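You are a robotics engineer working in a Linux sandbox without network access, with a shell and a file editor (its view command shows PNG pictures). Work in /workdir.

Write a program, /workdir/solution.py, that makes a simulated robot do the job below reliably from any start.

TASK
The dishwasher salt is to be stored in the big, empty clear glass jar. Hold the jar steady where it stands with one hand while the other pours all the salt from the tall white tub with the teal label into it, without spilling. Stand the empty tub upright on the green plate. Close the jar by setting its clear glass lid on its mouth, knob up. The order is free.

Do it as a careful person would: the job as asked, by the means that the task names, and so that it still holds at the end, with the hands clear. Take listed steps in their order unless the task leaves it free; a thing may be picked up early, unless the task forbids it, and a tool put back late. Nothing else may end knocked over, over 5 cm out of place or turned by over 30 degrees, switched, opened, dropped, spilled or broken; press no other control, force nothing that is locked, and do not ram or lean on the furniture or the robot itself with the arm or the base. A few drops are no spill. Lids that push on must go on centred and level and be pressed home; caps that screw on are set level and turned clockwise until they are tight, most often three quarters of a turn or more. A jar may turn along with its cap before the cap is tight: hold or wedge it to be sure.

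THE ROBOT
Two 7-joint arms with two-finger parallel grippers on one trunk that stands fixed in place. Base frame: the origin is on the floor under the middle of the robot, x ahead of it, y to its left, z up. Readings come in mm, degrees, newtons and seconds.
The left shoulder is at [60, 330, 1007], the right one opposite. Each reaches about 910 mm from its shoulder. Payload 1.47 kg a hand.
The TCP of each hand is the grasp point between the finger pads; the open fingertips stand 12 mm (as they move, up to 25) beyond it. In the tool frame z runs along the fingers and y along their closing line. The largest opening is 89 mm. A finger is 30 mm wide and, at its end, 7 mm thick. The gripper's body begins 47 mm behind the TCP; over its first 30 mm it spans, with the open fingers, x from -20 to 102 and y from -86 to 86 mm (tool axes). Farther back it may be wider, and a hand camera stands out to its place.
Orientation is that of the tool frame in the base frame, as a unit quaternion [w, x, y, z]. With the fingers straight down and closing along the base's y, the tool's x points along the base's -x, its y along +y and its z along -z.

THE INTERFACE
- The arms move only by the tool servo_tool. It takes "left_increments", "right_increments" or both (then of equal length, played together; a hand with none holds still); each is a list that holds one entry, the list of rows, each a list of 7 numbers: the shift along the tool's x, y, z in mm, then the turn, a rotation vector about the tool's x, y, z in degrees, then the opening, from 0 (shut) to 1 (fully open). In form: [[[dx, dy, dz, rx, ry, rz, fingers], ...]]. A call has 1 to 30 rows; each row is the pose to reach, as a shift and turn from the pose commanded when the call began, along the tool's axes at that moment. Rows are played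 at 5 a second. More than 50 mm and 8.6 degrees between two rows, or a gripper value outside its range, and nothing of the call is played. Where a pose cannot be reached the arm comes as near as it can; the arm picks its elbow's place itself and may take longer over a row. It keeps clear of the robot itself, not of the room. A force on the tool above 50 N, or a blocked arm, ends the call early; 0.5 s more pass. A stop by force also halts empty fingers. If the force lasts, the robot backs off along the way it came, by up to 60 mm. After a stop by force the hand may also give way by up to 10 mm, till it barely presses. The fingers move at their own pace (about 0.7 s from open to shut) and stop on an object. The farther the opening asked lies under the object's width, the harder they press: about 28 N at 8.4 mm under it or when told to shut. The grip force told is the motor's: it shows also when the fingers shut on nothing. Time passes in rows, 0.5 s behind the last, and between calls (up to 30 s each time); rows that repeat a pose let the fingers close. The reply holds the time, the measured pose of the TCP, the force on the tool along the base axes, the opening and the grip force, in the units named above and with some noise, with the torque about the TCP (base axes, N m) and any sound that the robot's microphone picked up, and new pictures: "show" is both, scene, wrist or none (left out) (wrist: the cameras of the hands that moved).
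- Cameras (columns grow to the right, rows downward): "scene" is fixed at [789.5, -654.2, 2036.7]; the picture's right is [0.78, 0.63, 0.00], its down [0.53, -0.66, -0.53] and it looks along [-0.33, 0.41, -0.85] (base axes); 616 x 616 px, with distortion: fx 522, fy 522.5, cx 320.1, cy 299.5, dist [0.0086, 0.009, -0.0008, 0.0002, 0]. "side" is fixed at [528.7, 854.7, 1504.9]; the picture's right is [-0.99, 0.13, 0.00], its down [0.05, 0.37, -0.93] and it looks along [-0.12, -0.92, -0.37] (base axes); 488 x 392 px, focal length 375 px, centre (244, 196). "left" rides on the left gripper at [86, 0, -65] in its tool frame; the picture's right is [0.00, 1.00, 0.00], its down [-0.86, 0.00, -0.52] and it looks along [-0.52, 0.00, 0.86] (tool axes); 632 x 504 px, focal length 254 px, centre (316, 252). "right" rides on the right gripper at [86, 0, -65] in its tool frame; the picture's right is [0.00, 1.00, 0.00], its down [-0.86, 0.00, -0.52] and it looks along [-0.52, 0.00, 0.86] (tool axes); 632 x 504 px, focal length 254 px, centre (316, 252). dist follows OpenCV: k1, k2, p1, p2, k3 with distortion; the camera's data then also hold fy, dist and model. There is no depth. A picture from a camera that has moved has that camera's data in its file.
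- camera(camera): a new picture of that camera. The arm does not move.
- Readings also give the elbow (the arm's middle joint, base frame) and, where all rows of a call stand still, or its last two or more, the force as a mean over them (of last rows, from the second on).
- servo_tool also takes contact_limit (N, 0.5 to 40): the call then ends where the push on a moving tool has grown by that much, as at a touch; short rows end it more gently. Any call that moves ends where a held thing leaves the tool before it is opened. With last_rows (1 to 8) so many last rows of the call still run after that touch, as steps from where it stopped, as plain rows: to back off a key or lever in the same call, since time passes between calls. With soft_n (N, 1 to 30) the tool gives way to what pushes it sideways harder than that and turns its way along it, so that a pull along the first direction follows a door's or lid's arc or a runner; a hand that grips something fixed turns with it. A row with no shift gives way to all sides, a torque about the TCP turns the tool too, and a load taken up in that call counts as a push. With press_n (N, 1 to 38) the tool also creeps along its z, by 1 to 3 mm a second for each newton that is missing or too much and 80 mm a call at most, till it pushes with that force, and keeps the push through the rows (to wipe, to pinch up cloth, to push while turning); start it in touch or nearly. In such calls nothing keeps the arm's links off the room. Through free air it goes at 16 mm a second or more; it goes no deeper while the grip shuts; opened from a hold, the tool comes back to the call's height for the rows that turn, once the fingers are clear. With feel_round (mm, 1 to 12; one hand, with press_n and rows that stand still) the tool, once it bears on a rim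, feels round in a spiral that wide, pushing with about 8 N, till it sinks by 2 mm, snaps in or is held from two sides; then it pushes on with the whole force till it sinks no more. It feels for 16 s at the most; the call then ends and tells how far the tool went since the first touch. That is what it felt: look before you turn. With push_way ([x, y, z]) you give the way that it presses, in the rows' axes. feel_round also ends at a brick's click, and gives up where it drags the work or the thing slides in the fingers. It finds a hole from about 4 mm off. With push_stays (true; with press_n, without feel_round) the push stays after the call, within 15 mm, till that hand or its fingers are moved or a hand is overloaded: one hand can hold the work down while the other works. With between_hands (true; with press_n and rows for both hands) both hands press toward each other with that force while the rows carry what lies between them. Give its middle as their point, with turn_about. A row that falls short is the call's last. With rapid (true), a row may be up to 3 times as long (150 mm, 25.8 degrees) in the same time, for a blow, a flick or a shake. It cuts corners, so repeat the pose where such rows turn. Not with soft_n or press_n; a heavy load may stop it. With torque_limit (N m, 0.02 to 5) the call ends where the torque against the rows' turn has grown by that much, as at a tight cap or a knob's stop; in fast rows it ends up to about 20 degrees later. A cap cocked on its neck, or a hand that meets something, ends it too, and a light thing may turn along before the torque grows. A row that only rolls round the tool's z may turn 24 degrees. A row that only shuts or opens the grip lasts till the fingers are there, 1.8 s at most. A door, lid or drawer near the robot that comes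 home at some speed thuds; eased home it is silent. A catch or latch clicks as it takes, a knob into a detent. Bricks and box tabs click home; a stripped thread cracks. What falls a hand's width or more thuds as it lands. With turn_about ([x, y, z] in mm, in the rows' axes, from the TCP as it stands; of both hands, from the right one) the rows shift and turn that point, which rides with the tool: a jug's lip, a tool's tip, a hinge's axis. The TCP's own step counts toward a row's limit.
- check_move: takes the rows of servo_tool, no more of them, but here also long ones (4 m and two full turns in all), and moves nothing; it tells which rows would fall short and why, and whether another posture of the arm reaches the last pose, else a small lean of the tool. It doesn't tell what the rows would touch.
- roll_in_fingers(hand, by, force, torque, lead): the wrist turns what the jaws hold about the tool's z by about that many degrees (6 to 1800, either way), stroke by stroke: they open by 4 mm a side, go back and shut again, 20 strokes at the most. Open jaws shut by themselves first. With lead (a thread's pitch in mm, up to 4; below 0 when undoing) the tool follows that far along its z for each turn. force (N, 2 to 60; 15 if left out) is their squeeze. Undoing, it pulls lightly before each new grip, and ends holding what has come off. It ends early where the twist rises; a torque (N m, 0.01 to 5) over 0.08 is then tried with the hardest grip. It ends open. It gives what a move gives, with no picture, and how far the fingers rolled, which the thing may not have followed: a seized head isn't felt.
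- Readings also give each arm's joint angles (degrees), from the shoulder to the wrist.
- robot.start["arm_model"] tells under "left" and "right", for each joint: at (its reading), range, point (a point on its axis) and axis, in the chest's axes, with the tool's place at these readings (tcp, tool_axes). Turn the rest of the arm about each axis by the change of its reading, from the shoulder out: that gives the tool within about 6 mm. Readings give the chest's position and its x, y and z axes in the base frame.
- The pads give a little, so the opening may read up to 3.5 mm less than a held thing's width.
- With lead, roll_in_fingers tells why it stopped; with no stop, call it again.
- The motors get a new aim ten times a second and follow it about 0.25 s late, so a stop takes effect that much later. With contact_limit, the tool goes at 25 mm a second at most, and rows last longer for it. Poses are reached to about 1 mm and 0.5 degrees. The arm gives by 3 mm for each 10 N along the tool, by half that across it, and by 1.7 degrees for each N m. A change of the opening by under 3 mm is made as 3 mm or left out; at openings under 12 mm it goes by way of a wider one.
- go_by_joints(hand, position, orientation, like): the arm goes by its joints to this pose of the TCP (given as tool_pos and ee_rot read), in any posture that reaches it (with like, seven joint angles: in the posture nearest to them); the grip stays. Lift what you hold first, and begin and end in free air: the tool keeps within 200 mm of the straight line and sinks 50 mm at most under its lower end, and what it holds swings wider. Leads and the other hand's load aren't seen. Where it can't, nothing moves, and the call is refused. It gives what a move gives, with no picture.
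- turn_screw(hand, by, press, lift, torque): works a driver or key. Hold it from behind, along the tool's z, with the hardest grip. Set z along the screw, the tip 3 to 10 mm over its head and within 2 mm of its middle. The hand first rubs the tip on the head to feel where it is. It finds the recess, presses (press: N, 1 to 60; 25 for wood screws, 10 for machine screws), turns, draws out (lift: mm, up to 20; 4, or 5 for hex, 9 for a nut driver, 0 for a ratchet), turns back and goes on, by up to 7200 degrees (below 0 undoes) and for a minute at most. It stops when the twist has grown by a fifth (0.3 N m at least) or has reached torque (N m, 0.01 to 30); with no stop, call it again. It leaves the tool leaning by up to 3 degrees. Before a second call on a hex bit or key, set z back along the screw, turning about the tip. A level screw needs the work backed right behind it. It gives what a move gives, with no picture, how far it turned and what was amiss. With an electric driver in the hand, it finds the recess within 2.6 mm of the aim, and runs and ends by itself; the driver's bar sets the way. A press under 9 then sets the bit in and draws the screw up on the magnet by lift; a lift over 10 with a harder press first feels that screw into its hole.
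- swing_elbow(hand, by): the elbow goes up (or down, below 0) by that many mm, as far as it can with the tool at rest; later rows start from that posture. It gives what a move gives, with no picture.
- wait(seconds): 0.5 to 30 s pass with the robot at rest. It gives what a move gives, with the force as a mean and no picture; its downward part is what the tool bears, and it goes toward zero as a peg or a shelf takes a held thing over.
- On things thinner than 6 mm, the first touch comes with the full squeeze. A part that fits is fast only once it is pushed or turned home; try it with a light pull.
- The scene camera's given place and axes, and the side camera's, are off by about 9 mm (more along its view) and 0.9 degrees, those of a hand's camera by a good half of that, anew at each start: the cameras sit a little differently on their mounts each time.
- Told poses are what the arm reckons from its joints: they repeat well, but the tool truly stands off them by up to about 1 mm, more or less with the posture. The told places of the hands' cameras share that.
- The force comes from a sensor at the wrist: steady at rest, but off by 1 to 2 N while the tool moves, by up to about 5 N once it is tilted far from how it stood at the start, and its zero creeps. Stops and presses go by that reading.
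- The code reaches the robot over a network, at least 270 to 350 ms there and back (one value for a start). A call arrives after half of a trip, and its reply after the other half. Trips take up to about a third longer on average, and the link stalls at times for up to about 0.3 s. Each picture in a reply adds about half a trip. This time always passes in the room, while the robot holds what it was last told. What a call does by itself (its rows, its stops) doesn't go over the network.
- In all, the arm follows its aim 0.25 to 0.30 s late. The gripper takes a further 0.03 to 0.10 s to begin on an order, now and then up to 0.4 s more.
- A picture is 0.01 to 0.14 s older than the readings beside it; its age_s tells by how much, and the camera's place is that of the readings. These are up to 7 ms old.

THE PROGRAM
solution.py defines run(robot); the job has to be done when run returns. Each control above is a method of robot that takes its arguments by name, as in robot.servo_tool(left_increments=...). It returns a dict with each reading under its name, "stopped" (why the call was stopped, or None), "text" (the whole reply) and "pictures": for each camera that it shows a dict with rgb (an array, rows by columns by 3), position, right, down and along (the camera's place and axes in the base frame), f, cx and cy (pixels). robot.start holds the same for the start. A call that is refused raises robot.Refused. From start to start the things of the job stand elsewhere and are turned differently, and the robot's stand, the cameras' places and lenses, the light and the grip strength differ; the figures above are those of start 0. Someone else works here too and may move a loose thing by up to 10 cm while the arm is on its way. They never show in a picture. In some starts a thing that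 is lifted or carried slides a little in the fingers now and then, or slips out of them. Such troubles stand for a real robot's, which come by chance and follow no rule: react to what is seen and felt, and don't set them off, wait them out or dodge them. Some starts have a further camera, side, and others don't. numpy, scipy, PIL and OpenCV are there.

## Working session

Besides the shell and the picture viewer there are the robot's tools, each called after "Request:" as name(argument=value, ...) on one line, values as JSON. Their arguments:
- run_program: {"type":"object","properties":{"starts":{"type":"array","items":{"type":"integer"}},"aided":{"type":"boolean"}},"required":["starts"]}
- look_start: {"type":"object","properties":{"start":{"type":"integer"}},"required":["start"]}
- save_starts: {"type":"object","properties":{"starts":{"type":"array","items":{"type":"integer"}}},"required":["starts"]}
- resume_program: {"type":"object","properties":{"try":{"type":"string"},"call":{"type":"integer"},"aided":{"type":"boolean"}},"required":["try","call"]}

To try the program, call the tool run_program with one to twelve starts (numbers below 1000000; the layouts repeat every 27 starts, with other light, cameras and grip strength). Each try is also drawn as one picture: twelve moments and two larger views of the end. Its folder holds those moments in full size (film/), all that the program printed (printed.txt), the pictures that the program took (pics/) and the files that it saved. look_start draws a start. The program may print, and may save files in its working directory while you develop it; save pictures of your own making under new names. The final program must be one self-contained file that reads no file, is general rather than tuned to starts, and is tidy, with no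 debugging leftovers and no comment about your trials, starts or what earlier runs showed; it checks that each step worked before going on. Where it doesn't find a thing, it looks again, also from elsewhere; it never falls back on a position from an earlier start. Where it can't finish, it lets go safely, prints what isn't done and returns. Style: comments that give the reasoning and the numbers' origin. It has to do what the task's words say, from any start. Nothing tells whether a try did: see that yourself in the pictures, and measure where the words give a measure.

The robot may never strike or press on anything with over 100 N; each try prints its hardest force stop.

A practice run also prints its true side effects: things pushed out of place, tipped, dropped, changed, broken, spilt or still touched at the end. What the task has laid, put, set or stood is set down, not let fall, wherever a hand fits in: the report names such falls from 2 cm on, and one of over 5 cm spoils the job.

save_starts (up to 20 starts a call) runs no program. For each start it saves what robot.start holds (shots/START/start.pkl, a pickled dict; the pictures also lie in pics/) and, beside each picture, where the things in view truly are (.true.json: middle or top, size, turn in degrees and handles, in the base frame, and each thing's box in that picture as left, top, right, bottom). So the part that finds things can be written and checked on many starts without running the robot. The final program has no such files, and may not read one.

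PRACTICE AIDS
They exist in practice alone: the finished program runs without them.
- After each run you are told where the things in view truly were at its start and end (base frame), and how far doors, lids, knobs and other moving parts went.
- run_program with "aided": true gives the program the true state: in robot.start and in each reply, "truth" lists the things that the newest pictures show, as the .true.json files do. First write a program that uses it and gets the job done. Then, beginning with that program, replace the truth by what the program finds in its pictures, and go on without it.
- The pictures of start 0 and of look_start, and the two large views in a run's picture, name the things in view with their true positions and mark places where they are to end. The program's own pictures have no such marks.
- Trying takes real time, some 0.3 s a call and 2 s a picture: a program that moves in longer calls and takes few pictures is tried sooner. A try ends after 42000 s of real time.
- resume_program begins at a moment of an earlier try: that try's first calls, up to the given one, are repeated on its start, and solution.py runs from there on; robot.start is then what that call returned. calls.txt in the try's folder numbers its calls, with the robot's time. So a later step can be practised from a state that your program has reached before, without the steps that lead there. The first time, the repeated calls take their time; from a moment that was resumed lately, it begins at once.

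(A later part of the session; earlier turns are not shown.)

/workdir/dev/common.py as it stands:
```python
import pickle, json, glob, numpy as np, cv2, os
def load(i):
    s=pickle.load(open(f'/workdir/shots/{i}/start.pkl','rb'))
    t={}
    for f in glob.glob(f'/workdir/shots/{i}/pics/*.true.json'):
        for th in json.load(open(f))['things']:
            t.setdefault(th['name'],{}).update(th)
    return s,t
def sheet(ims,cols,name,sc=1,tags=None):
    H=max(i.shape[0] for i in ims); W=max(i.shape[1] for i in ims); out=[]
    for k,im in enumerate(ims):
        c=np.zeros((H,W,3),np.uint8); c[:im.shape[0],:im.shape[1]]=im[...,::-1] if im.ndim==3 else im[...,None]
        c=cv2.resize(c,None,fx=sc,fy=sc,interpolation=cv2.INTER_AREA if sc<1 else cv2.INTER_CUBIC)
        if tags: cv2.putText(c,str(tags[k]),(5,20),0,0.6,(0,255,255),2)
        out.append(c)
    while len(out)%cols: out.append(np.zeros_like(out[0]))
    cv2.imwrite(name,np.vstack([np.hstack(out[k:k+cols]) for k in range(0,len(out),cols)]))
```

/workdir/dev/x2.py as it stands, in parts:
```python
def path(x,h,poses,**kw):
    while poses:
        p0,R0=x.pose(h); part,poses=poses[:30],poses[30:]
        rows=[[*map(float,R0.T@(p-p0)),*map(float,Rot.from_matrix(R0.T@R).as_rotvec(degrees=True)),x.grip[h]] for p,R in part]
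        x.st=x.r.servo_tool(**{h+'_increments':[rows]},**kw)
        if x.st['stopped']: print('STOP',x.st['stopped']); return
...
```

Request:
run_program(starts=[0,1,2,3,4,5,8,9,10,11,12,13], aided=true)

```text
start 0: the program ran to its end; ended at 31 s after 19 calls; force stops 0; side effects: none; picture: runs/006_start0/film.png
truly, at the start (base frame, mm): glass jar middle [489.0, 4.0, 1024.0], turned -68.0 degrees; softener salt tub middle [558.0, -220.0, 979.0], turned -69.0 degrees; side plate middle [540.0, -476.0, 924.0], turned -166.0 degrees; glass jar lid middle [480.0, 269.0, 948.0], turned 4.0 degrees
truly, at the end (base frame, mm): glass jar middle [489.0, 4.0, 1024.0], turned -68.0 degrees; softener salt tub middle [558.0, -220.0, 979.0], turned -69.0 degrees; side plate middle [540.0, -476.0, 924.0], turned -166.0 degrees; glass jar lid middle [480.0, 269.0, 948.0], turned 4.0 degrees; dish cloth middle [652.0, 482.0, 927.0], its own corners [[572.0, 519.0, 915.0], [585.0, 460.0, 916.0], [719.0, 380.0, 915.0], [728.0, 589.0, 915.0]], 53% lying open; mug middle [755.0, -430.0, 961.0], turned -120.0 degrees; side plate middle [810.0, -90.0, 924.0], turned -90.0 degrees; cereal bowl middle [860.0, -285.0, 948.0], turned -90.0 degrees; utensil drawer middle [638.0, 178.0, 727.0], slid to 0.0 (shut 0.0, open 420.0)
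truly, parts that move: utensil drawer slides from 0 (shut) to 420 (open) mm: 0 at the start, 0 to 0 on the way, 0 at the end
[ 78. -22. -45.  85. -30.  85.  27.] True
survey left 4.6 [525.2, 249.6, 1295.3] q [73.6, -20.1, -43.0, 84.8, -27.1, 84.6, 26.0] F [-0.1, -0.2, -0.2] T [-0.01, -0.02, -0.01] w 88.9 0.1 None
[-80.  37. 131.  84. -49.  96.  35.] True
survey right 9.7 [524.7, -280.2, 1295.5] q [-80.7, 36.3, 130.5, 83.3, -48.3, 96.1, 35.0] F [0.2, 0.1, 0.2] T [-0.01, 0.05, 0.0] w 88.9 0.0 None
tub_top right 13.2 [516.4, -226.9, 1143.2] q [-85.9, 53.5, 130.7, 119.4, -58.1, 75.5, 40.0] F [0.1, -0.2, 0.4] T [0.01, 0.06, 0.03] w 88.9 0.1 None
pre right 17.5 [475.7, -235.9, 1006.3] q [-108.4, 77.7, 110.8, 165.3, -135.8, 45.7, 80.1] F [0.4, 0.0, 0.3] T [-0.01, 0.07, 0.03] w 88.9 0.1 None
jar_top left 20.3 [463.8, 30.3, 1205.0] q [86.6, -22.6, -38.7, 106.2, -21.7, 61.6, 15.1] F [0.6, 0.3, 0.2] T [-0.08, 0.03, -0.1] w 88.9 0.0 None
holdpre left 23.0 [490.2, 115.4, 1200.8] q [85.9, -36.9, -51.9, 111.8, -3.3, 57.9, 19.9] F [-0.1, -0.2, 0.2] T [0.0, -0.07, -0.03] w 30.8 0.0 None
lid_high left 27.4 [448.8, 275.7, 1213.4] q [59.7, -45.4, -28.2, 118.6, -34.0, 74.6, 27.2] F [-0.4, 0.0, 0.2] T [-0.05, -0.05, -0.04] w 88.9 0.0 None
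lid_top left 29.9 [436.8, 284.0, 1048.9] q [53.1, -54.4, -35.7, 148.2, -45.5, 54.9, 34.4] F [-0.1, 0.0, -0.1] T [-0.02, -0.04, -0.03] w 88.9 0.0 None

start 1: the program ran to its end; ended at 28 s after 19 calls; force stops 0; side effects: none; picture: runs/006_start1/film.png
truly, at the start (base frame, mm): glass jar middle [517.0, 73.0, 1024.0], turned 90.0 degrees; softener salt tub middle [564.0, -127.0, 979.0], turned 178.0 degrees; side plate middle [514.0, -368.0, 924.0], turned -9.0 degrees; glass jar lid middle [600.0, 328.0, 948.0], turned 160.0 degrees
truly, at the end (base frame, mm): glass jar middle [517.0, 73.0, 1024.0], turned 90.0 degrees; softener salt tub middle [564.0, -127.0, 979.0], turned 178.0 degrees; side plate middle [514.0, -368.0, 924.0], turned -9.0 degrees; glass jar lid middle [600.0, 328.0, 948.0], turned 160.0 degrees; dish cloth middle [652.0, 532.0, 927.0], its own corners [[572.0, 569.0, 915.0], [585.0, 510.0, 916.0], [719.0, 430.0, 915.0], [728.0, 639.0, 915.0]], 53% lying open; dinner plate middle [860.0, 210.0, 926.0], turned -90.0 degrees; utensil drawer middle [638.0, 228.0, 727.0], slid to 0.0 (shut 0.0, open 420.0); mug middle [755.0, -380.0, 961.0], turned -120.0 degrees; side plate middle [810.0, -40.0, 924.0], turned -90.0 degrees; cereal bowl middle [860.0, -235.0, 948.0], turned -90.0 degrees; towel drawer middle [637.0, -440.0, 725.0], slid to 0.0 (shut 0.0, open 420.0)
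truly, parts that move: towel drawer slides from 0 (shut) to 420 (open) mm: 0 at the start, 0 to 0 on the way, 0 at the end; utensil drawer slides from 0 (shut) to 420 (open) mm: 0 at the start, 0 to 0 on the way, 0 at the end
[ 78. -22. -45.  85. -30.  86.  27.] True
survey left 4.3 [525.0, 249.7, 1295.3] q [73.1, -20.0, -42.9, 84.7, -26.4, 84.5, 25.3] F [-0.2, 0.1, -0.1] T [-0.03, -0.03, -0.02] w 88.9 0.0 None
[-80.  37. 131.  84. -49.  96.  35.] True
survey right 7.8 [525.1, -280.0, 1295.4] q [-81.0, 36.4, 130.7, 83.7, -48.3, 95.7, 34.9] F [-0.1, 0.1, 0.1] T [0.03, 0.04, 0.0] w 88.9 0.0 None
tub_top right 11.6 [520.5, -144.8, 1143.4] q [-75.7, 47.3, 125.9, 115.3, -55.4, 70.6, 37.4] F [0.2, 0.0, 0.2] T [0.03, 0.08, 0.03] w 88.9 0.0 None
pre right 15.9 [487.7, -154.9, 1008.0] q [-92.7, 66.4, 110.6, 157.4, -137.7, 42.0, 88.9] F [0.2, 0.2, 0.2] T [0.05, 0.12, 0.0] w 88.9 0.0 None
jar_top left 18.3 [476.5, 87.3, 1203.3] q [83.0, -28.1, -38.2, 109.3, -26.9, 64.0, 18.8] F [0.0, 0.1, 0.2] T [-0.01, 0.01, -0.01] w 88.9 0.1 None
holdpre left 21.1 [518.5, 182.4, 1201.6] q [87.7, -41.3, -58.5, 107.0, -6.3, 63.8, 15.0] F [-0.2, 0.0, 0.1] T [0.01, -0.02, 0.01] w 30.7 0.1 None
lid_high left 24.9 [561.0, 328.3, 1212.5] q [67.2, -29.4, -48.1, 104.1, -32.5, 66.9, 22.5] F [-0.1, 0.3, -0.2] T [-0.03, -0.03, -0.03] w 88.4 0.1 None
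lid_top left 27.4 [563.8, 327.3, 1049.3] q [64.6, -30.7, -56.4, 129.3, -42.6, 42.9, 30.0] F [0.0, 0.2, -0.1] T [-0.04, -0.01, -0.02] w 88.4 0.1 None

start 2: the program ran to its end; ended at 29 s after 19 calls; force stops 0; side effects: none; picture: runs/006_start2/film.png
truly, at the start (base frame, mm): glass jar middle [547.0, 27.0, 1024.0], turned 87.0 degrees; softener salt tub middle [604.0, -138.0, 979.0], turned -115.0 degrees; side plate middle [528.0, -566.0, 924.0], turned -44.0 degrees; glass jar lid middle [511.0, 240.0, 948.0], turned -52.0 degrees; dish cloth middle [652.0, 482.0, 927.0], its own corners [[572.0, 519.0, 915.0], [585.0, 460.0, 916.0], [719.0, 380.0, 915.0], [728.0, 589.0, 915.0]], 53% lying open
truly, at the end (base frame, mm): glass jar middle [547.0, 27.0, 1024.0], turned 87.0 degrees; softener salt tub middle [604.0, -138.0, 979.0], turned -115.0 degrees; side plate middle [528.0, -566.0, 924.0], turned -44.0 degrees; glass jar lid middle [511.0, 240.0, 948.0], turned -52.0 degrees; side plate middle [810.0, -90.0, 924.0], turned -90.0 degrees; dish cloth middle [652.0, 482.0, 927.0], its own corners [[572.0, 519.0, 915.0], [585.0, 460.0, 916.0], [719.0, 380.0, 915.0], [728.0, 589.0, 915.0]], 53% lying open; mug middle [755.0, -430.0, 961.0], turned -120.0 degrees; cereal bowl middle [860.0, -285.0, 948.0], turned -90.0 degrees; utensil drawer middle [638.0, 178.0, 727.0], slid to 0.0 (shut 0.0, open 420.0); dinner plate middle [860.0, 160.0, 926.0], turned -90.0 degrees; towel drawer middle [637.0, -490.0, 725.0], slid to 0.0 (shut 0.0, open 420.0)
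truly, parts that move: towel drawer slides from 0 (shut) to 420 (open) mm: 0 at the start, 0 to 0 on the way, 0 at the end; utensil drawer slides from 0 (shut) to 420 (open) mm: 0 at the start, 0 to 0 on the way, 0 at the end
[ 78. -22. -45.  85. -30.  86.  27.] True
survey left 3.9 [524.9, 249.6, 1295.4] q [73.2, -19.9, -42.9, 84.6, -26.6, 84.6, 25.6] F [0.0, -1.5, 1.3] T [0.19, 0.1, 0.09] w 88.8 0.0 None
[-80.  37. 131.  84. -49.  96.  35.] True
survey right 8.8 [524.9, -280.4, 1294.8] q [-79.8, 37.0, 130.6, 83.4, -49.3, 96.7, 35.4] F [0.0, -0.3, 0.6] T [0.05, 0.04, 0.06] w 88.8 0.0 None
tub_top right 12.5 [566.2, -151.3, 1143.7] q [-69.8, 44.9, 117.9, 108.4, -56.8, 69.2, 36.1] F [-0.4, -0.3, 1.0] T [0.0, 0.02, 0.04] w 88.8 0.0 None
pre right 16.6 [529.1, -163.7, 1006.8] q [-88.4, 60.9, 106.5, 150.2, -140.8, 39.8, 93.5] F [-0.5, 0.0, 2.6] T [-0.07, 0.26, 0.06] w 88.8 0.1 None
jar_top left 19.2 [509.5, 43.9, 1203.7] q [85.4, -16.1, -44.2, 101.4, -17.1, 59.7, 11.4] F [-0.4, -0.6, 2.1] T [0.17, 0.05, 0.06] w 88.8 0.1 None
holdpre left 21.8 [546.6, 134.7, 1201.7] q [92.0, -27.6, -65.3, 101.5, 6.2, 60.7, 8.9] F [-2.2, 0.2, 2.9] T [0.25, -0.15, 0.19] w 30.8 0.0 None
lid_high left 26.2 [471.4, 248.3, 1214.3] q [60.2, -39.3, -29.7, 115.8, -30.2, 70.4, 23.1] F [-0.5, -2.0, 1.5] T [0.29, 0.05, 0.14] w 88.8 0.1 None
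lid_top left 28.5 [468.4, 250.5, 1048.1] q [54.7, -43.6, -36.8, 144.0, -40.3, 46.8, 29.7] F [-0.6, -1.3, 1.7] T [0.2, 0.05, 0.11] w 88.8 0.0 None

start 3: the program ran to its end; ended at 29 s after 19 calls; force stops 0; side effects: none; picture: runs/006_start3/film.png
truly, at the start (base frame, mm): glass jar middle [553.0, 85.0, 1024.0], turned 73.0 degrees; softener salt tub middle [572.0, -94.0, 979.0], turned -167.0 degrees; side plate middle [499.0, -384.0, 924.0], turned -86.0 degrees; glass jar lid middle [526.0, 323.0, 948.0], turned -89.0 degrees
truly, at the end (base frame, mm): glass jar middle [553.0, 85.0, 1024.0], turned 73.0 degrees; softener salt tub middle [572.0, -94.0, 979.0], turned -167.0 degrees; side plate middle [499.0, -384.0, 924.0], turned -86.0 degrees; glass jar lid middle [526.0, 323.0, 948.0], turned -89.0 degrees; dish cloth middle [652.0, 532.0, 927.0], its own corners [[572.0, 569.0, 915.0], [585.0, 510.0, 916.0], [719.0, 430.0, 915.0], [728.0, 639.0, 915.0]], 53% lying open; side plate middle [810.0, -40.0, 924.0], turned -90.0 degrees; mug middle [755.0, -380.0, 961.0], turned -120.0 degrees; cereal bowl middle [860.0, -235.0, 948.0], turned -90.0 degrees; dinner plate middle [860.0, 210.0, 926.0], turned -90.0 degrees
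[ 78. -22. -45.  85. -30.  86.  27.] True
survey left 4.4 [525.1, 250.3, 1295.3] q [72.7, -20.1, -42.6, 85.0, -26.6, 84.3, 25.8] F [0.4, 0.2, 0.1] T [-0.02, 0.06, -0.02] w 88.9 0.1 None
[-80.  37. 131.  84. -49.  96.  35.] True
survey right 9.2 [524.7, -279.6, 1295.1] q [-80.2, 36.9, 130.8, 83.7, -49.1, 96.3, 35.5] F [0.1, -0.1, -0.3] T [0.02, -0.01, 0.02] w 88.9 0.1 None
tub_top right 12.9 [535.5, -108.0, 1143.1] q [-67.7, 44.1, 120.0, 110.4, -54.5, 68.7, 34.9] F [0.2, -0.6, -0.3] T [0.09, -0.03, 0.04] w 88.9 0.0 None
pre right 16.9 [500.6, -128.2, 1006.6] q [-86.5, 61.2, 108.3, 152.7, -140.6, 39.4, 93.6] F [0.2, -0.7, -1.4] T [0.11, -0.17, 0.12] w 88.9 0.0 None
jar_top left 19.4 [512.3, 106.6, 1203.9] q [82.7, -24.5, -43.0, 106.0, -25.3, 62.4, 17.1] F [0.7, -0.5, -0.3] T [0.07, 0.06, 0.02] w 88.9 0.1 None
holdpre left 22.0 [556.9, 194.3, 1201.9] q [93.6, -35.2, -68.1, 98.9, -1.4, 65.7, 9.0] F [0.9, -2.3, -0.9] T [0.17, 0.07, -0.01] w 30.8 0.0 None
lid_high left 25.9 [494.4, 326.1, 1214.4] q [56.8, -39.4, -34.4, 113.8, -34.6, 71.1, 25.7] F [0.2, -0.1, -0.1] T [0.02, 0.05, 0.02] w 88.5 0.0 None
lid_top left 28.3 [493.0, 321.3, 1048.5] q [52.2, -42.9, -42.4, 141.0, -45.4, 48.1, 33.4] F [0.7, 0.1, 0.3] T [-0.02, 0.11, 0.0] w 88.5 0.0 None

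start 4: the program ran to its end; ended at 29 s after 19 calls; force stops 0; side effects: none; picture: runs/006_start4/film.png
truly, at the start (base frame, mm): glass jar middle [573.0, 124.0, 1024.0], turned -122.0 degrees; softener salt tub middle [495.0, -69.0, 979.0], turned 0.0 degrees; side plate middle [583.0, -317.0, 924.0], turned -98.0 degrees; glass jar lid middle [554.0, 368.0, 948.0], turned 152.0 degrees
truly, at the end (base frame, mm): glass jar middle [573.0, 124.0, 1024.0], turned -122.0 degrees; softener salt tub middle [495.0, -69.0, 979.0], turned 0.0 degrees; side plate middle [583.0, -317.0, 924.0], turned -98.0 degrees; glass jar lid middle [554.0, 368.0, 948.0], turned 152.0 degrees; dish cloth middle [702.0, 582.0, 927.0], its own corners [[622.0, 619.0, 915.0], [635.0, 560.0, 916.0], [769.0, 480.0, 915.0], [778.0, 689.0, 915.0]], 53% lying open; utensil drawer middle [688.0, 278.0, 727.0], slid to 0.0 (shut 0.0, open 420.0); dinner plate middle [910.0, 260.0, 926.0], turned -90.0 degrees; mug middle [805.0, -330.0, 961.0], turned -120.0 degrees
truly, parts that move: utensil drawer slides from 0 (shut) to 420 (open) mm: 0 at the start, 0 to 0 on the way, 0 at the end
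[ 78. -22. -45.  85. -30.  86.  27.] True
survey left 4.0 [525.3, 249.9, 1294.9] q [73.8, -20.0, -43.2, 84.6, -27.0, 84.7, 25.8] F [0.0, 0.3, -0.5] T [-0.05, -0.04, -0.03] w 88.8 0.0 None
[-80.  37. 131.  84. -49.  96.  35.] True
survey right 8.9 [524.5, -280.4, 1294.7] q [-81.0, 36.5, 130.8, 83.9, -48.5, 95.9, 34.9] F [0.1, 0.1, -0.4] T [0.0, -0.02, 0.0] w 88.8 0.0 None
tub_top right 12.6 [458.1, -85.2, 1144.7] q [-73.0, 48.6, 131.6, 120.1, -52.7, 70.3, 37.4] F [0.4, -0.4, -0.2] T [0.05, 0.06, 0.03] w 88.8 0.1 None
pre right 16.5 [425.3, -112.7, 1006.9] q [-93.6, 70.3, 113.9, 164.0, -135.4, 39.2, 85.5] F [0.3, 0.2, -0.3] T [0.01, -0.01, -0.01] w 88.8 0.1 None
jar_top left 18.7 [537.0, 142.2, 1205.0] q [80.6, -23.6, -45.7, 104.6, -25.4, 62.2, 17.0] F [-0.2, 0.2, -0.5] T [-0.06, -0.06, -0.03] w 88.8 0.0 None
holdpre left 21.4 [575.4, 233.2, 1201.6] q [95.6, -35.8, -73.4, 94.2, -1.2, 69.1, 5.3] F [0.2, 0.8, -0.3] T [-0.11, 0.01, -0.04] w 30.8 0.0 None
lid_high left 25.8 [520.2, 360.3, 1213.8] q [55.6, -35.0, -39.0, 110.1, -33.6, 69.3, 24.2] F [-0.1, 0.4, -0.3] T [-0.06, -0.02, -0.03] w 88.4 0.1 None
lid_top left 28.1 [505.2, 369.1, 1048.8] q [48.5, -40.6, -45.1, 138.8, -45.5, 46.9, 32.9] F [0.0, 0.3, 0.0] T [-0.04, 0.01, -0.03] w 88.4 0.1 None

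start 5: the program ran to its end; ended at 29 s after 19 calls; force stops 0; side effects: none; picture: runs/006_start5/film.png
truly, at the start (base frame, mm): glass jar middle [625.0, 61.0, 1024.0], turned 35.0 degrees; softener salt tub middle [722.0, -126.0, 979.0], turned -98.0 degrees; side plate middle [628.0, -329.0, 924.0], turned -135.0 degrees; glass jar lid middle [710.0, 345.0, 948.0], turned 19.0 degrees
truly, at the end (base frame, mm): glass jar middle [625.0, 61.0, 1024.0], turned 35.0 degrees; softener salt tub middle [722.0, -126.0, 979.0], turned -98.0 degrees; side plate middle [628.0, -329.0, 924.0], turned -135.0 degrees; glass jar lid middle [710.0, 345.0, 948.0], turned 19.0 degrees; dish cloth middle [752.0, 532.0, 927.0], its own corners [[672.0, 569.0, 915.0], [685.0, 510.0, 916.0], [819.0, 430.0, 915.0], [828.0, 639.0, 915.0]], 53% lying open; side plate middle [910.0, -40.0, 924.0], turned -90.0 degrees; mug middle [855.0, -380.0, 961.0], turned -120.0 degrees; cereal bowl middle [960.0, -235.0, 948.0], turned -90.0 degrees; dinner plate middle [960.0, 210.0, 926.0], turned -90.0 degrees; utensil drawer middle [738.0, 228.0, 727.0], slid to 0.0 (shut 0.0, open 420.0); towel drawer middle [737.0, -440.0, 725.0], slid to 0.0 (shut 0.0, open 420.0); fork middle [1065.0, -40.0, 925.0], turned -76.0 degrees
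truly, parts that move: towel drawer slides from 0 (shut) to 420 (open) mm: 0 at the start, 0 to 0 on the way, 0 at the end; utensil drawer slides from 0 (shut) to 420 (open) mm: 0 at the start, 0 to 0 on the way, 0 at the end
[ 78. -22. -45.  85. -30.  85.  27.] True
survey left 4.3 [525.0, 250.1, 1294.8] q [72.6, -20.2, -42.3, 85.2, -26.9, 84.1, 25.8] F [0.4, 1.4, 0.9] T [-0.19, 0.12, -0.1] w 88.7 0.1 None
[-80.  37. 131.  84. -49.  96.  35.] True
survey right 7.8 [524.7, -279.9, 1295.1] q [-81.1, 36.1, 130.5, 83.5, -48.0, 95.8, 34.5] F [-0.1, 0.1, -0.6] T [0.01, -0.04, 0.02] w 88.7 0.0 None
tub_top right 11.8 [683.7, -133.4, 1144.3] q [-40.7, 42.4, 91.1, 81.7, -57.6, 69.3, 29.2] F [-0.2, -0.3, -0.7] T [0.08, -0.08, 0.05] w 88.7 0.1 None
pre right 16.2 [646.4, -146.3, 1006.1] q [-65.5, 49.3, 89.1, 125.6, -143.8, 32.7, 101.9] F [-0.6, -0.2, -1.0] T [0.11, -0.16, 0.07] w 88.7 0.0 None
jar_top left 19.0 [577.5, 77.7, 1204.1] q [83.5, -4.0, -55.1, 92.6, -4.5, 58.9, 2.7] F [0.3, 1.6, 0.0] T [-0.22, 0.08, -0.14] w 88.7 0.0 None
holdpre left 21.7 [626.5, 169.8, 1202.1] q [52.7, 16.7, -64.3, 79.0, 56.8, 86.1, -22.1] F [0.6, 0.9, -0.9] T [-0.18, 0.06, -0.09] w 30.9 0.1 None
lid_high left 25.8 [667.2, 347.1, 1214.4] q [66.0, 22.7, -87.3, 81.3, 32.3, 67.5, -17.9] F [0.0, 1.4, 0.9] T [-0.19, 0.07, -0.1] w 88.7 0.1 None
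lid_top left 28.2 [668.7, 342.6, 1048.4] q [73.6, 24.1, -84.1, 108.7, 39.1, 41.7, -25.7] F [0.4, 1.2, 1.0] T [-0.18, 0.14, -0.1] w 88.7 0.0 None

start 8: the program ran to its end; ended at 30 s after 19 calls; force stops 0; side effects: none; picture: runs/006_start8/film.png
truly, at the start (base frame, mm): glass jar middle [676.0, 84.0, 1024.0], turned 169.0 degrees; softener salt tub middle [664.0, -109.0, 979.0], turned 136.0 degrees; side plate middle [656.0, -434.0, 924.0], turned -1.0 degrees; glass jar lid middle [601.0, 299.0, 948.0], turned -171.0 degrees
truly, at the end (base frame, mm): glass jar middle [676.0, 84.0, 1024.0], turned 169.0 degrees; softener salt tub middle [664.0, -109.0, 979.0], turned 136.0 degrees; side plate middle [656.0, -434.0, 924.0], turned -1.0 degrees; glass jar lid middle [601.0, 299.0, 948.0], turned -171.0 degrees; dish cloth middle [752.0, 532.0, 927.0], its own corners [[672.0, 569.0, 915.0], [685.0, 510.0, 916.0], [819.0, 430.0, 915.0], [828.0, 639.0, 915.0]], 53% lying open; side plate middle [910.0, -40.0, 924.0], turned -90.0 degrees; mug middle [855.0, -380.0, 961.0], turned -120.0 degrees; utensil drawer middle [738.0, 228.0, 727.0], slid to 0.0 (shut 0.0, open 420.0); cereal bowl middle [960.0, -235.0, 948.0], turned -90.0 degrees; dinner plate middle [960.0, 210.0, 926.0], turned -90.0 degrees; towel drawer middle [737.0, -440.0, 725.0], slid to 0.0 (shut 0.0, open 420.0)
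truly, parts that move: towel drawer slides from 0 (shut) to 420 (open) mm: 0 at the start, 0 to 0 on the way, 0 at the end; utensil drawer slides from 0 (shut) to 420 (open) mm: 0 at the start, 0 to 0 on the way, 0 at the end
[ 78. -22. -45.  85. -30.  86.  27.] True
survey left 4.3 [524.9, 249.9, 1294.9] q [72.7, -20.0, -42.6, 84.9, -26.5, 84.3, 25.6] F [0.4, 0.3, -0.7] T [-0.04, 0.02, -0.02] w 88.8 0.0 None
[-80.  37. 131.  84. -49.  96.  35.] True
survey right 9.2 [524.4, -279.3, 1295.1] q [-80.6, 36.7, 130.9, 83.8, -48.9, 96.1, 35.2] F [0.1, -0.2, -0.2] T [0.04, 0.01, 0.02] w 88.8 0.0 None
tub_top right 12.7 [625.4, -130.7, 1144.8] q [-54.3, 40.5, 102.7, 94.8, -55.2, 68.1, 32.0] F [-0.4, 0.6, 0.3] T [-0.05, -0.02, -0.05] w 88.8 0.0 None
pre right 16.7 [589.1, -137.2, 1007.1] q [-74.6, 52.1, 97.8, 136.6, -143.6, 35.5, 100.0] F [0.0, 0.6, 0.2] T [-0.01, 0.04, -0.1] w 88.8 0.0 None
jar_top left 20.0 [641.1, 91.9, 1203.1] q [71.0, 14.7, -58.7, 79.2, 17.3, 62.4, -9.6] F [0.5, -0.3, -0.7] T [0.01, 0.02, 0.01] w 88.8 0.0 None
holdpre left 22.5 [676.2, 190.7, 1203.8] q [28.0, 26.6, -46.6, 61.7, 61.0, 91.9, -20.4] F [0.6, -1.1, -0.7] T [0.03, 0.03, -0.04] w 30.7 0.0 None
lid_high left 27.3 [560.7, 304.3, 1213.2] q [53.5, -22.5, -38.8, 104.6, -21.5, 63.1, 14.9] F [0.7, -0.1, -0.7] T [-0.02, 0.05, 0.0] w 88.3 0.1 None
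lid_top left 29.6 [551.6, 297.5, 1049.3] q [49.3, -24.5, -41.6, 132.8, -28.8, 37.3, 20.9] F [0.4, 0.2, -0.7] T [-0.03, -0.01, 0.0] w 88.3 0.1 None

start 9: the program ran to its end; ended at 30 s after 19 calls; force stops 0; side effects: none; picture: runs/006_start9/film.png
truly, at the start (base frame, mm): glass jar middle [588.0, 48.0, 1024.0], turned 21.0 degrees; softener salt tub middle [672.0, -136.0, 979.0], turned -148.0 degrees; side plate middle [600.0, -515.0, 924.0], turned -10.0 degrees; glass jar lid middle [582.0, 293.0, 948.0], turned -9.0 degrees
truly, at the end (base frame, mm): glass jar middle [588.0, 48.0, 1024.0], turned 21.0 degrees; softener salt tub middle [672.0, -136.0, 979.0], turned -148.0 degrees; side plate middle [600.0, -515.0, 924.0], turned -10.0 degrees; glass jar lid middle [582.0, 293.0, 948.0], turned -9.0 degrees; dish cloth middle [752.0, 532.0, 927.0], its own corners [[672.0, 569.0, 915.0], [685.0, 510.0, 916.0], [819.0, 430.0, 915.0], [828.0, 639.0, 915.0]], 53% lying open; mug middle [855.0, -380.0, 961.0], turned -120.0 degrees; side plate middle [910.0, -40.0, 924.0], turned -90.0 degrees; cereal bowl middle [960.0, -235.0, 948.0], turned -90.0 degrees; dinner plate middle [960.0, 210.0, 926.0], turned -90.0 degrees
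truly, parts that move: towel drawer slides from 0 (shut) to 420 (open) mm: 0 at the start, 0 to 0 on the way, 0 at the end
[ 78. -22. -45.  85. -30.  85.  27.] True
survey left 4.0 [525.6, 250.0, 1295.0] q [72.1, -19.6, -42.5, 84.7, -25.9, 84.3, 25.2] F [0.0, 0.2, 0.5] T [-0.02, 0.03, -0.04] w 88.8 0.1 None
[-80.  37. 131.  84. -49.  96.  35.] True
survey right 8.8 [524.4, -280.1, 1295.6] q [-80.6, 36.7, 130.9, 83.8, -49.0, 96.1, 35.1] F [-0.5, 0.1, -0.2] T [-0.02, -0.06, 0.0] w 88.8 0.0 None
tub_top right 12.5 [628.1, -152.0, 1143.6] q [-57.5, 41.4, 104.1, 95.9, -55.7, 68.1, 32.4] F [-0.4, -0.5, 0.3] T [0.07, -0.05, 0.03] w 88.8 0.1 None
pre right 16.5 [591.6, -160.2, 1007.3] q [-77.9, 53.5, 98.7, 138.0, -143.5, 36.7, 99.2] F [-0.3, 0.2, -0.4] T [0.02, -0.07, -0.04] w 88.8 0.0 None
jar_top left 19.9 [545.3, 68.9, 1203.5] q [86.0, -12.4, -50.2, 98.2, -15.0, 59.1, 9.8] F [-0.3, 0.1, 0.5] T [0.0, -0.01, -0.01] w 88.8 0.0 None
holdpre left 23.2 [590.5, 157.4, 1201.2] q [103.9, -16.0, -87.7, 91.2, 20.6, 66.8, -3.6] F [-1.1, 0.4, 0.9] T [0.04, -0.1, 0.12] w 31.7 0.1 None
lid_high left 27.1 [540.5, 293.5, 1215.2] q [56.3, -27.6, -37.4, 107.6, -25.9, 64.8, 18.2] F [0.3, -0.1, 0.2] T [0.01, 0.06, -0.02] w 88.8 0.2 None
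lid_top left 29.7 [544.0, 291.3, 1047.6] q [54.6, -27.9, -44.9, 133.5, -34.2, 39.5, 24.6] F [-0.2, -0.4, 0.3] T [0.03, 0.0, -0.01] w 88.8 0.1 None

start 10: the program ran to its end; ended at 29 s after 19 calls; force stops 0; side effects: none; picture: runs/006_start10/film.png
truly, at the start (base frame, mm): glass jar middle [510.0, 71.0, 1024.0], turned -86.0 degrees; softener salt tub middle [491.0, -203.0, 979.0], turned -77.0 degrees; side plate middle [517.0, -474.0, 924.0], turned -65.0 degrees; glass jar lid middle [566.0, 272.0, 948.0], turned 173.0 degrees
truly, at the end (base frame, mm): glass jar middle [510.0, 71.0, 1024.0], turned -86.0 degrees; softener salt tub middle [491.0, -203.0, 979.0], turned -77.0 degrees; side plate middle [517.0, -474.0, 924.0], turned -65.0 degrees; glass jar lid middle [566.0, 272.0, 948.0], turned 173.0 degrees; dish cloth middle [652.0, 482.0, 927.0], its own corners [[572.0, 519.0, 915.0], [585.0, 460.0, 916.0], [719.0, 380.0, 915.0], [728.0, 589.0, 915.0]], 53% lying open; utensil drawer middle [638.0, 178.0, 727.0], slid to 0.0 (shut 0.0, open 420.0); dinner plate middle [860.0, 160.0, 926.0], turned -90.0 degrees; mug middle [755.0, -430.0, 961.0], turned -120.0 degrees; side plate middle [810.0, -90.0, 924.0], turned -90.0 degrees; towel drawer middle [637.0, -490.0, 725.0], slid to 0.0 (shut 0.0, open 420.0)
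truly, parts that move: towel drawer slides from 0 (shut) to 420 (open) mm: 0 at the start, 0 to 0 on the way, 0 at the end; utensil drawer slides from 0 (shut) to 420 (open) mm: 0 at the start, 0 to 0 on the way, 0 at the end
[ 78. -22. -45.  85. -30.  86.  27.] True
survey left 3.9 [524.7, 250.4, 1295.2] q [72.6, -19.9, -42.6, 84.8, -26.3, 84.4, 25.6] F [-0.1, 0.1, 0.1] T [-0.01, -0.01, -0.02] w 89.0 0.0 None
[-80.  37. 131.  84. -49.  96.  35.] True
survey right 8.8 [524.7, -280.1, 1294.5] q [-80.9, 36.9, 131.1, 84.1, -49.0, 95.9, 35.3] F [0.3, -0.8, 0.0] T [0.09, 0.05, 0.1] w 89.0 0.0 None
tub_top right 12.1 [452.4, -214.3, 1144.8] q [-89.2, 59.8, 140.1, 127.1, -55.5, 80.3, 42.2] F [0.1, -0.4, 0.4] T [0.05, 0.06, 0.1] w 89.0 0.1 None
pre right 17.1 [416.6, -225.4, 1007.4] q [-132.7, 63.5, 130.4, 170.9, -134.3, 21.8, 96.1] F [0.2, -0.7, 0.5] T [0.02, 0.12, 0.19] w 89.0 0.0 None
jar_top left 19.6 [478.9, 91.2, 1203.1] q [82.4, -28.2, -38.2, 109.5, -26.8, 63.8, 18.9] F [0.1, 0.1, 0.2] T [0.0, 0.03, -0.01] w 89.0 0.0 None
holdpre left 22.1 [511.8, 179.0, 1202.2] q [86.3, -41.2, -56.7, 108.0, -6.7, 63.6, 16.1] F [-0.4, -0.7, -0.6] T [0.01, -0.04, 0.05] w 30.7 0.2 None
lid_high left 26.5 [528.9, 282.9, 1214.4] q [66.5, -33.1, -40.8, 108.3, -33.1, 68.9, 23.3] F [0.0, 0.0, 0.2] T [0.01, 0.03, -0.01] w 88.3 0.1 None
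lid_top left 28.8 [540.0, 279.2, 1048.4] q [64.1, -33.0, -50.5, 133.1, -42.6, 43.6, 30.9] F [0.2, 0.1, -0.2] T [-0.01, 0.03, -0.04] w 88.3 0.0 None

start 11: the program ran to its end; ended at 30 s after 19 calls; force stops 0; side effects: none; picture: runs/006_start11/film.png
truly, at the start (base frame, mm): glass jar middle [656.0, 69.0, 1024.0], turned -95.0 degrees; softener salt tub middle [590.0, -134.0, 979.0], turned 4.0 degrees; side plate middle [661.0, -378.0, 924.0], turned 2.0 degrees; glass jar lid middle [604.0, 278.0, 948.0], turned 177.0 degrees
truly, at the end (base frame, mm): glass jar middle [656.0, 69.0, 1024.0], turned -95.0 degrees; softener salt tub middle [590.0, -134.0, 979.0], turned 4.0 degrees; side plate middle [661.0, -378.0, 924.0], turned 2.0 degrees; glass jar lid middle [604.0, 278.0, 948.0], turned 177.0 degrees; utensil drawer middle [738.0, 278.0, 727.0], slid to 0.0 (shut 0.0, open 420.0); dish cloth middle [752.0, 582.0, 927.0], its own corners [[672.0, 619.0, 915.0], [685.0, 560.0, 916.0], [819.0, 480.0, 915.0], [828.0, 689.0, 915.0]], 53% lying open; mug middle [855.0, -330.0, 961.0], turned -120.0 degrees; dinner plate middle [960.0, 260.0, 926.0], turned -90.0 degrees; towel drawer middle [737.0, -390.0, 725.0], slid to 0.0 (shut 0.0, open 420.0); side plate middle [910.0, 10.0, 924.0], turned -90.0 degrees
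truly, parts that move: towel drawer slides from 0 (shut) to 420 (open) mm: 0 at the start, 0 to 0 on the way, 0 at the end; utensil drawer slides from 0 (shut) to 420 (open) mm: 0 at the start, 0 to 0 on the way, 0 at the end
[ 78. -22. -45.  85. -30.  85.  27.] True
survey left 4.3 [525.3, 250.1, 1295.4] q [72.0, -19.7, -42.3, 84.8, -26.1, 84.2, 25.1] F [-1.6, 0.3, -0.5] T [-0.07, -0.27, -0.02] w 88.8 0.2 None
[-80.  37. 131.  84. -49.  96.  35.] True
survey right 7.7 [524.9, -280.3, 1295.4] q [-81.3, 36.2, 130.7, 83.7, -48.1, 95.7, 34.6] F [-0.1, 0.4, -0.1] T [-0.07, -0.01, -0.02] w 88.8 0.1 None
tub_top right 11.4 [565.1, -144.6, 1143.4] q [-69.1, 43.9, 117.3, 108.0, -55.7, 68.8, 35.7] F [-0.3, 0.0, 0.1] T [-0.01, -0.05, -0.01] w 88.8 0.1 None
pre right 15.9 [513.8, -166.5, 1006.8] q [-91.5, 62.6, 108.2, 153.1, -139.8, 39.7, 91.5] F [-0.2, 0.5, 0.0] T [-0.01, -0.03, -0.1] w 88.8 0.1 None
jar_top left 19.1 [616.8, 79.9, 1205.3] q [76.1, 8.2, -57.3, 84.3, 9.9, 60.3, -5.7] F [-1.4, -0.9, -0.3] T [0.09, -0.19, 0.11] w 88.8 0.1 None
holdpre left 22.6 [657.9, 174.2, 1200.6] q [35.7, 22.5, -50.2, 68.7, 58.7, 89.0, -20.8] F [-1.3, -1.7, 0.0] T [0.18, -0.12, 0.17] w 30.7 0.1 None
lid_high left 26.8 [558.3, 276.1, 1214.3] q [58.0, -23.0, -39.7, 104.5, -22.0, 63.3, 15.4] F [-1.5, -0.8, -0.5] T [0.09, -0.21, 0.09] w 88.8 0.0 None
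lid_top left 29.2 [564.9, 278.8, 1048.6] q [54.9, -21.8, -45.2, 130.3, -28.3, 36.6, 20.7] F [-1.5, -0.2, -0.6] T [0.01, -0.24, 0.04] w 88.8 0.0 None

start 12: the program ran to its end; ended at 30 s after 19 calls; force stops 0; side effects: none; picture: runs/006_start12/film.png
truly, at the start (base frame, mm): glass jar middle [663.0, 61.0, 1024.0], turned -81.0 degrees; softener salt tub middle [674.0, -156.0, 979.0], turned 172.0 degrees; side plate middle [620.0, -359.0, 924.0], turned 78.0 degrees; glass jar lid middle [656.0, 272.0, 948.0], turned 125.0 degrees
truly, at the end (base frame, mm): glass jar middle [663.0, 61.0, 1024.0], turned -81.0 degrees; softener salt tub middle [674.0, -156.0, 979.0], turned 172.0 degrees; side plate middle [620.0, -359.0, 924.0], turned 78.0 degrees; glass jar lid middle [656.0, 272.0, 948.0], turned 125.0 degrees; dish cloth middle [752.0, 532.0, 927.0], its own corners [[672.0, 569.0, 915.0], [685.0, 510.0, 916.0], [819.0, 430.0, 915.0], [828.0, 639.0, 915.0]], 53% lying open; mug middle [855.0, -380.0, 961.0], turned -120.0 degrees; utensil drawer middle [738.0, 228.0, 727.0], slid to 0.0 (shut 0.0, open 420.0); side plate middle [910.0, -40.0, 924.0], turned -90.0 degrees; dinner plate middle [960.0, 210.0, 926.0], turned -90.0 degrees; cereal bowl middle [960.0, -235.0, 948.0], turned -90.0 degrees; towel drawer middle [737.0, -440.0, 725.0], slid to 0.0 (shut 0.0, open 420.0)
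truly, parts that move: towel drawer slides from 0 (shut) to 420 (open) mm: 0 at the start, 0 to 0 on the way, 0 at the end; utensil drawer slides from 0 (shut) to 420 (open) mm: 0 at the start, 0 to 0 on the way, 0 at the end
[ 78. -22. -45.  85. -30.  86.  27.] True
survey left 4.4 [524.8, 249.8, 1295.1] q [72.6, -20.1, -42.5, 85.0, -26.4, 84.3, 25.4] F [-0.1, -0.3, 0.2] T [0.04, -0.02, 0.03] w 88.7 0.1 None
[-80.  37. 131.  84. -49.  96.  35.] True
survey right 9.4 [525.4, -280.1, 1295.3] q [-80.6, 36.5, 130.6, 83.5, -48.6, 96.1, 35.1] F [0.6, 0.0, 0.4] T [0.01, 0.11, 0.0] w 88.7 0.0 None
tub_top right 12.9 [632.9, -163.1, 1144.1] q [-58.4, 41.4, 104.1, 96.0, -56.4, 68.2, 32.5] F [0.1, -0.5, -0.3] T [0.07, -0.03, 0.04] w 88.7 0.1 None
pre right 17.0 [600.2, -174.3, 1007.2] q [-78.6, 53.4, 98.1, 137.2, -143.3, 36.8, 99.4] F [0.5, -0.1, -0.3] T [0.04, -0.03, 0.02] w 88.7 0.1 None
jar_top left 19.6 [618.6, 73.9, 1203.4] q [76.9, 10.1, -58.9, 83.2, 11.9, 60.8, -6.3] F [-0.5, -0.6, 0.0] T [0.04, -0.1, 0.05] w 88.7 0.0 None
holdpre left 22.2 [665.3, 168.3, 1203.7] q [33.9, 24.4, -49.1, 65.6, 59.8, 89.7, -20.2] F [-0.3, -0.5, 0.5] T [0.05, -0.06, 0.05] w 30.7 0.1 None
lid_high left 26.5 [609.8, 273.0, 1213.9] q [69.9, -12.6, -55.6, 95.3, -15.5, 61.3, 9.7] F [0.3, -0.2, -0.1] T [0.03, -0.01, 0.02] w 88.3 0.0 None
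lid_top left 29.0 [619.1, 277.1, 1049.0] q [68.8, -9.8, -61.1, 120.4, -15.1, 34.4, 10.5] F [-0.1, -0.3, 0.1] T [0.04, -0.06, 0.02] w 88.3 0.2 None

start 13: the program ran to its end; ended at 28 s after 19 calls; force stops 0; side effects: none; picture: runs/006_start13/film.png
truly, at the start (base frame, mm): glass jar middle [518.0, 67.0, 1024.0], turned 66.0 degrees; softener salt tub middle [633.0, -158.0, 979.0], turned 78.0 degrees; side plate middle [512.0, -377.0, 924.0], turned -58.0 degrees; glass jar lid middle [544.0, 286.0, 948.0], turned 174.0 degrees
truly, at the end (base frame, mm): glass jar middle [518.0, 67.0, 1024.0], turned 66.0 degrees; softener salt tub middle [633.0, -158.0, 979.0], turned 78.0 degrees; side plate middle [512.0, -377.0, 924.0], turned -58.0 degrees; glass jar lid middle [544.0, 286.0, 948.0], turned 174.0 degrees; mug middle [755.0, -380.0, 961.0], turned -120.0 degrees; side plate middle [810.0, -40.0, 924.0], turned -90.0 degrees; dish cloth middle [652.0, 532.0, 927.0], its own corners [[572.0, 569.0, 915.0], [585.0, 510.0, 916.0], [719.0, 430.0, 915.0], [728.0, 639.0, 915.0]], 53% lying open; cereal bowl middle [860.0, -235.0, 948.0], turned -90.0 degrees; utensil drawer middle [638.0, 228.0, 727.0], slid to 0.0 (shut 0.0, open 420.0); dinner plate middle [860.0, 210.0, 926.0], turned -90.0 degrees; towel drawer middle [637.0, -440.0, 725.0], slid to 0.0 (shut 0.0, open 420.0); fork middle [965.0, -40.0, 925.0], turned -76.0 degrees; teaspoon middle [985.0, -260.0, 921.0], turned -105.0 degrees; teacup middle [835.0, -525.0, 945.0], turned 50.0 degrees
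truly, parts that move: towel drawer slides from 0 (shut) to 420 (open) mm: 0 at the start, 0 to 0 on the way, 0 at the end; utensil drawer slides from 0 (shut) to 420 (open) mm: 0 at the start, 0 to 0 on the way, 0 at the end
[ 78. -22. -45.  85. -30.  86.  27.] True
survey left 4.3 [525.4, 250.3, 1295.5] q [73.0, -20.0, -43.0, 84.7, -26.3, 84.3, 25.3] F [-0.1, 0.1, -0.1] T [-0.01, -0.02, -0.01] w 88.8 0.0 None
[-80.  37. 131.  84. -49.  96.  35.] True
survey right 7.8 [525.4, -280.7, 1295.1] q [-81.0, 36.4, 130.7, 83.7, -48.4, 95.7, 34.7] F [-0.2, 0.0, 0.2] T [-0.01, -0.01, 0.0] w 88.8 0.1 None
tub_top right 11.4 [584.8, -173.8, 1144.0] q [-69.6, 43.9, 115.3, 105.7, -56.5, 69.8, 35.4] F [-0.2, -0.2, 0.5] T [0.0, 0.0, 0.01] w 88.8 0.0 None
pre right 15.6 [558.8, -180.8, 1006.6] q [-86.2, 59.4, 103.6, 146.0, -142.1, 40.0, 95.1] F [0.4, 0.1, 0.2] T [-0.04, 0.05, 0.01] w 88.8 0.1 None
jar_top left 18.1 [485.6, 91.6, 1203.4] q [82.8, -27.1, -39.4, 108.4, -26.2, 63.6, 18.3] F [0.0, 0.7, 0.4] T [-0.06, 0.03, -0.04] w 88.8 0.1 None
holdpre left 20.7 [519.9, 176.4, 1202.2] q [87.8, -39.8, -58.6, 106.6, -5.3, 63.4, 14.6] F [0.1, -0.1, 0.1] T [-0.01, 0.02, -0.02] w 30.8 0.2 None
lid_high left 24.9 [512.2, 292.8, 1213.7] q [63.2, -36.5, -37.7, 111.3, -34.1, 69.6, 24.7] F [-0.2, 0.3, -0.3] T [-0.03, -0.03, -0.02] w 88.8 0.1 None
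lid_top left 27.4 [501.9, 286.5, 1048.7] q [58.4, -40.7, -44.2, 139.1, -45.4, 47.5, 33.6] F [0.0, 0.0, 0.2] T [0.0, 0.03, 0.01] w 88.8 0.0 None
```

```bash
cd /workdir; (echo "import sys; sys.stdout=open('out.txt','w')"; cat dev/kin.py dev/xbase.py dev/xgeo.py dev/x3.py) > solution.py
cat > dev/data.py <<'E'
import sys; sys.path.insert(0,'/workdir/dev')
from common import *
NAMES={'jar':'glass jar','lid':'glass jar lid','tub':'softener salt tub','plate':'side plate'}
def dataset():
    for f in sorted(glob.glob('/workdir/runs/00[67]_start*/log.pkl'),key=lambda f:int(f.split('start')[1].split('/')[0])):
        i=int(f.split('start')[1].split('/')[0]); L=pickle.load(open(f,'rb')); st=L[0][2]; T={}
        for t in st['truth']: T.setdefault(t['name'],t)
        yield i,st,{k:np.array([*T[n]['centre'][:2],914.]) for k,n in NAMES.items()},{(l[0],l[1]):l[2] for l in L[1:]}
E
python3 -c "
import sys; sys.path.insert(0,'dev')
from data import *
ims=[];tg=[]
for i,st,T,D in list(dataset())[:6]:
    for c in ('left','right'): ims.append(D['survey',c]['pictures'][c]['rgb']); tg.append(f'{i}{c}')
sheet(ims,4,'v/a.png',.75,tg)
"
```

```text
(no output)
```

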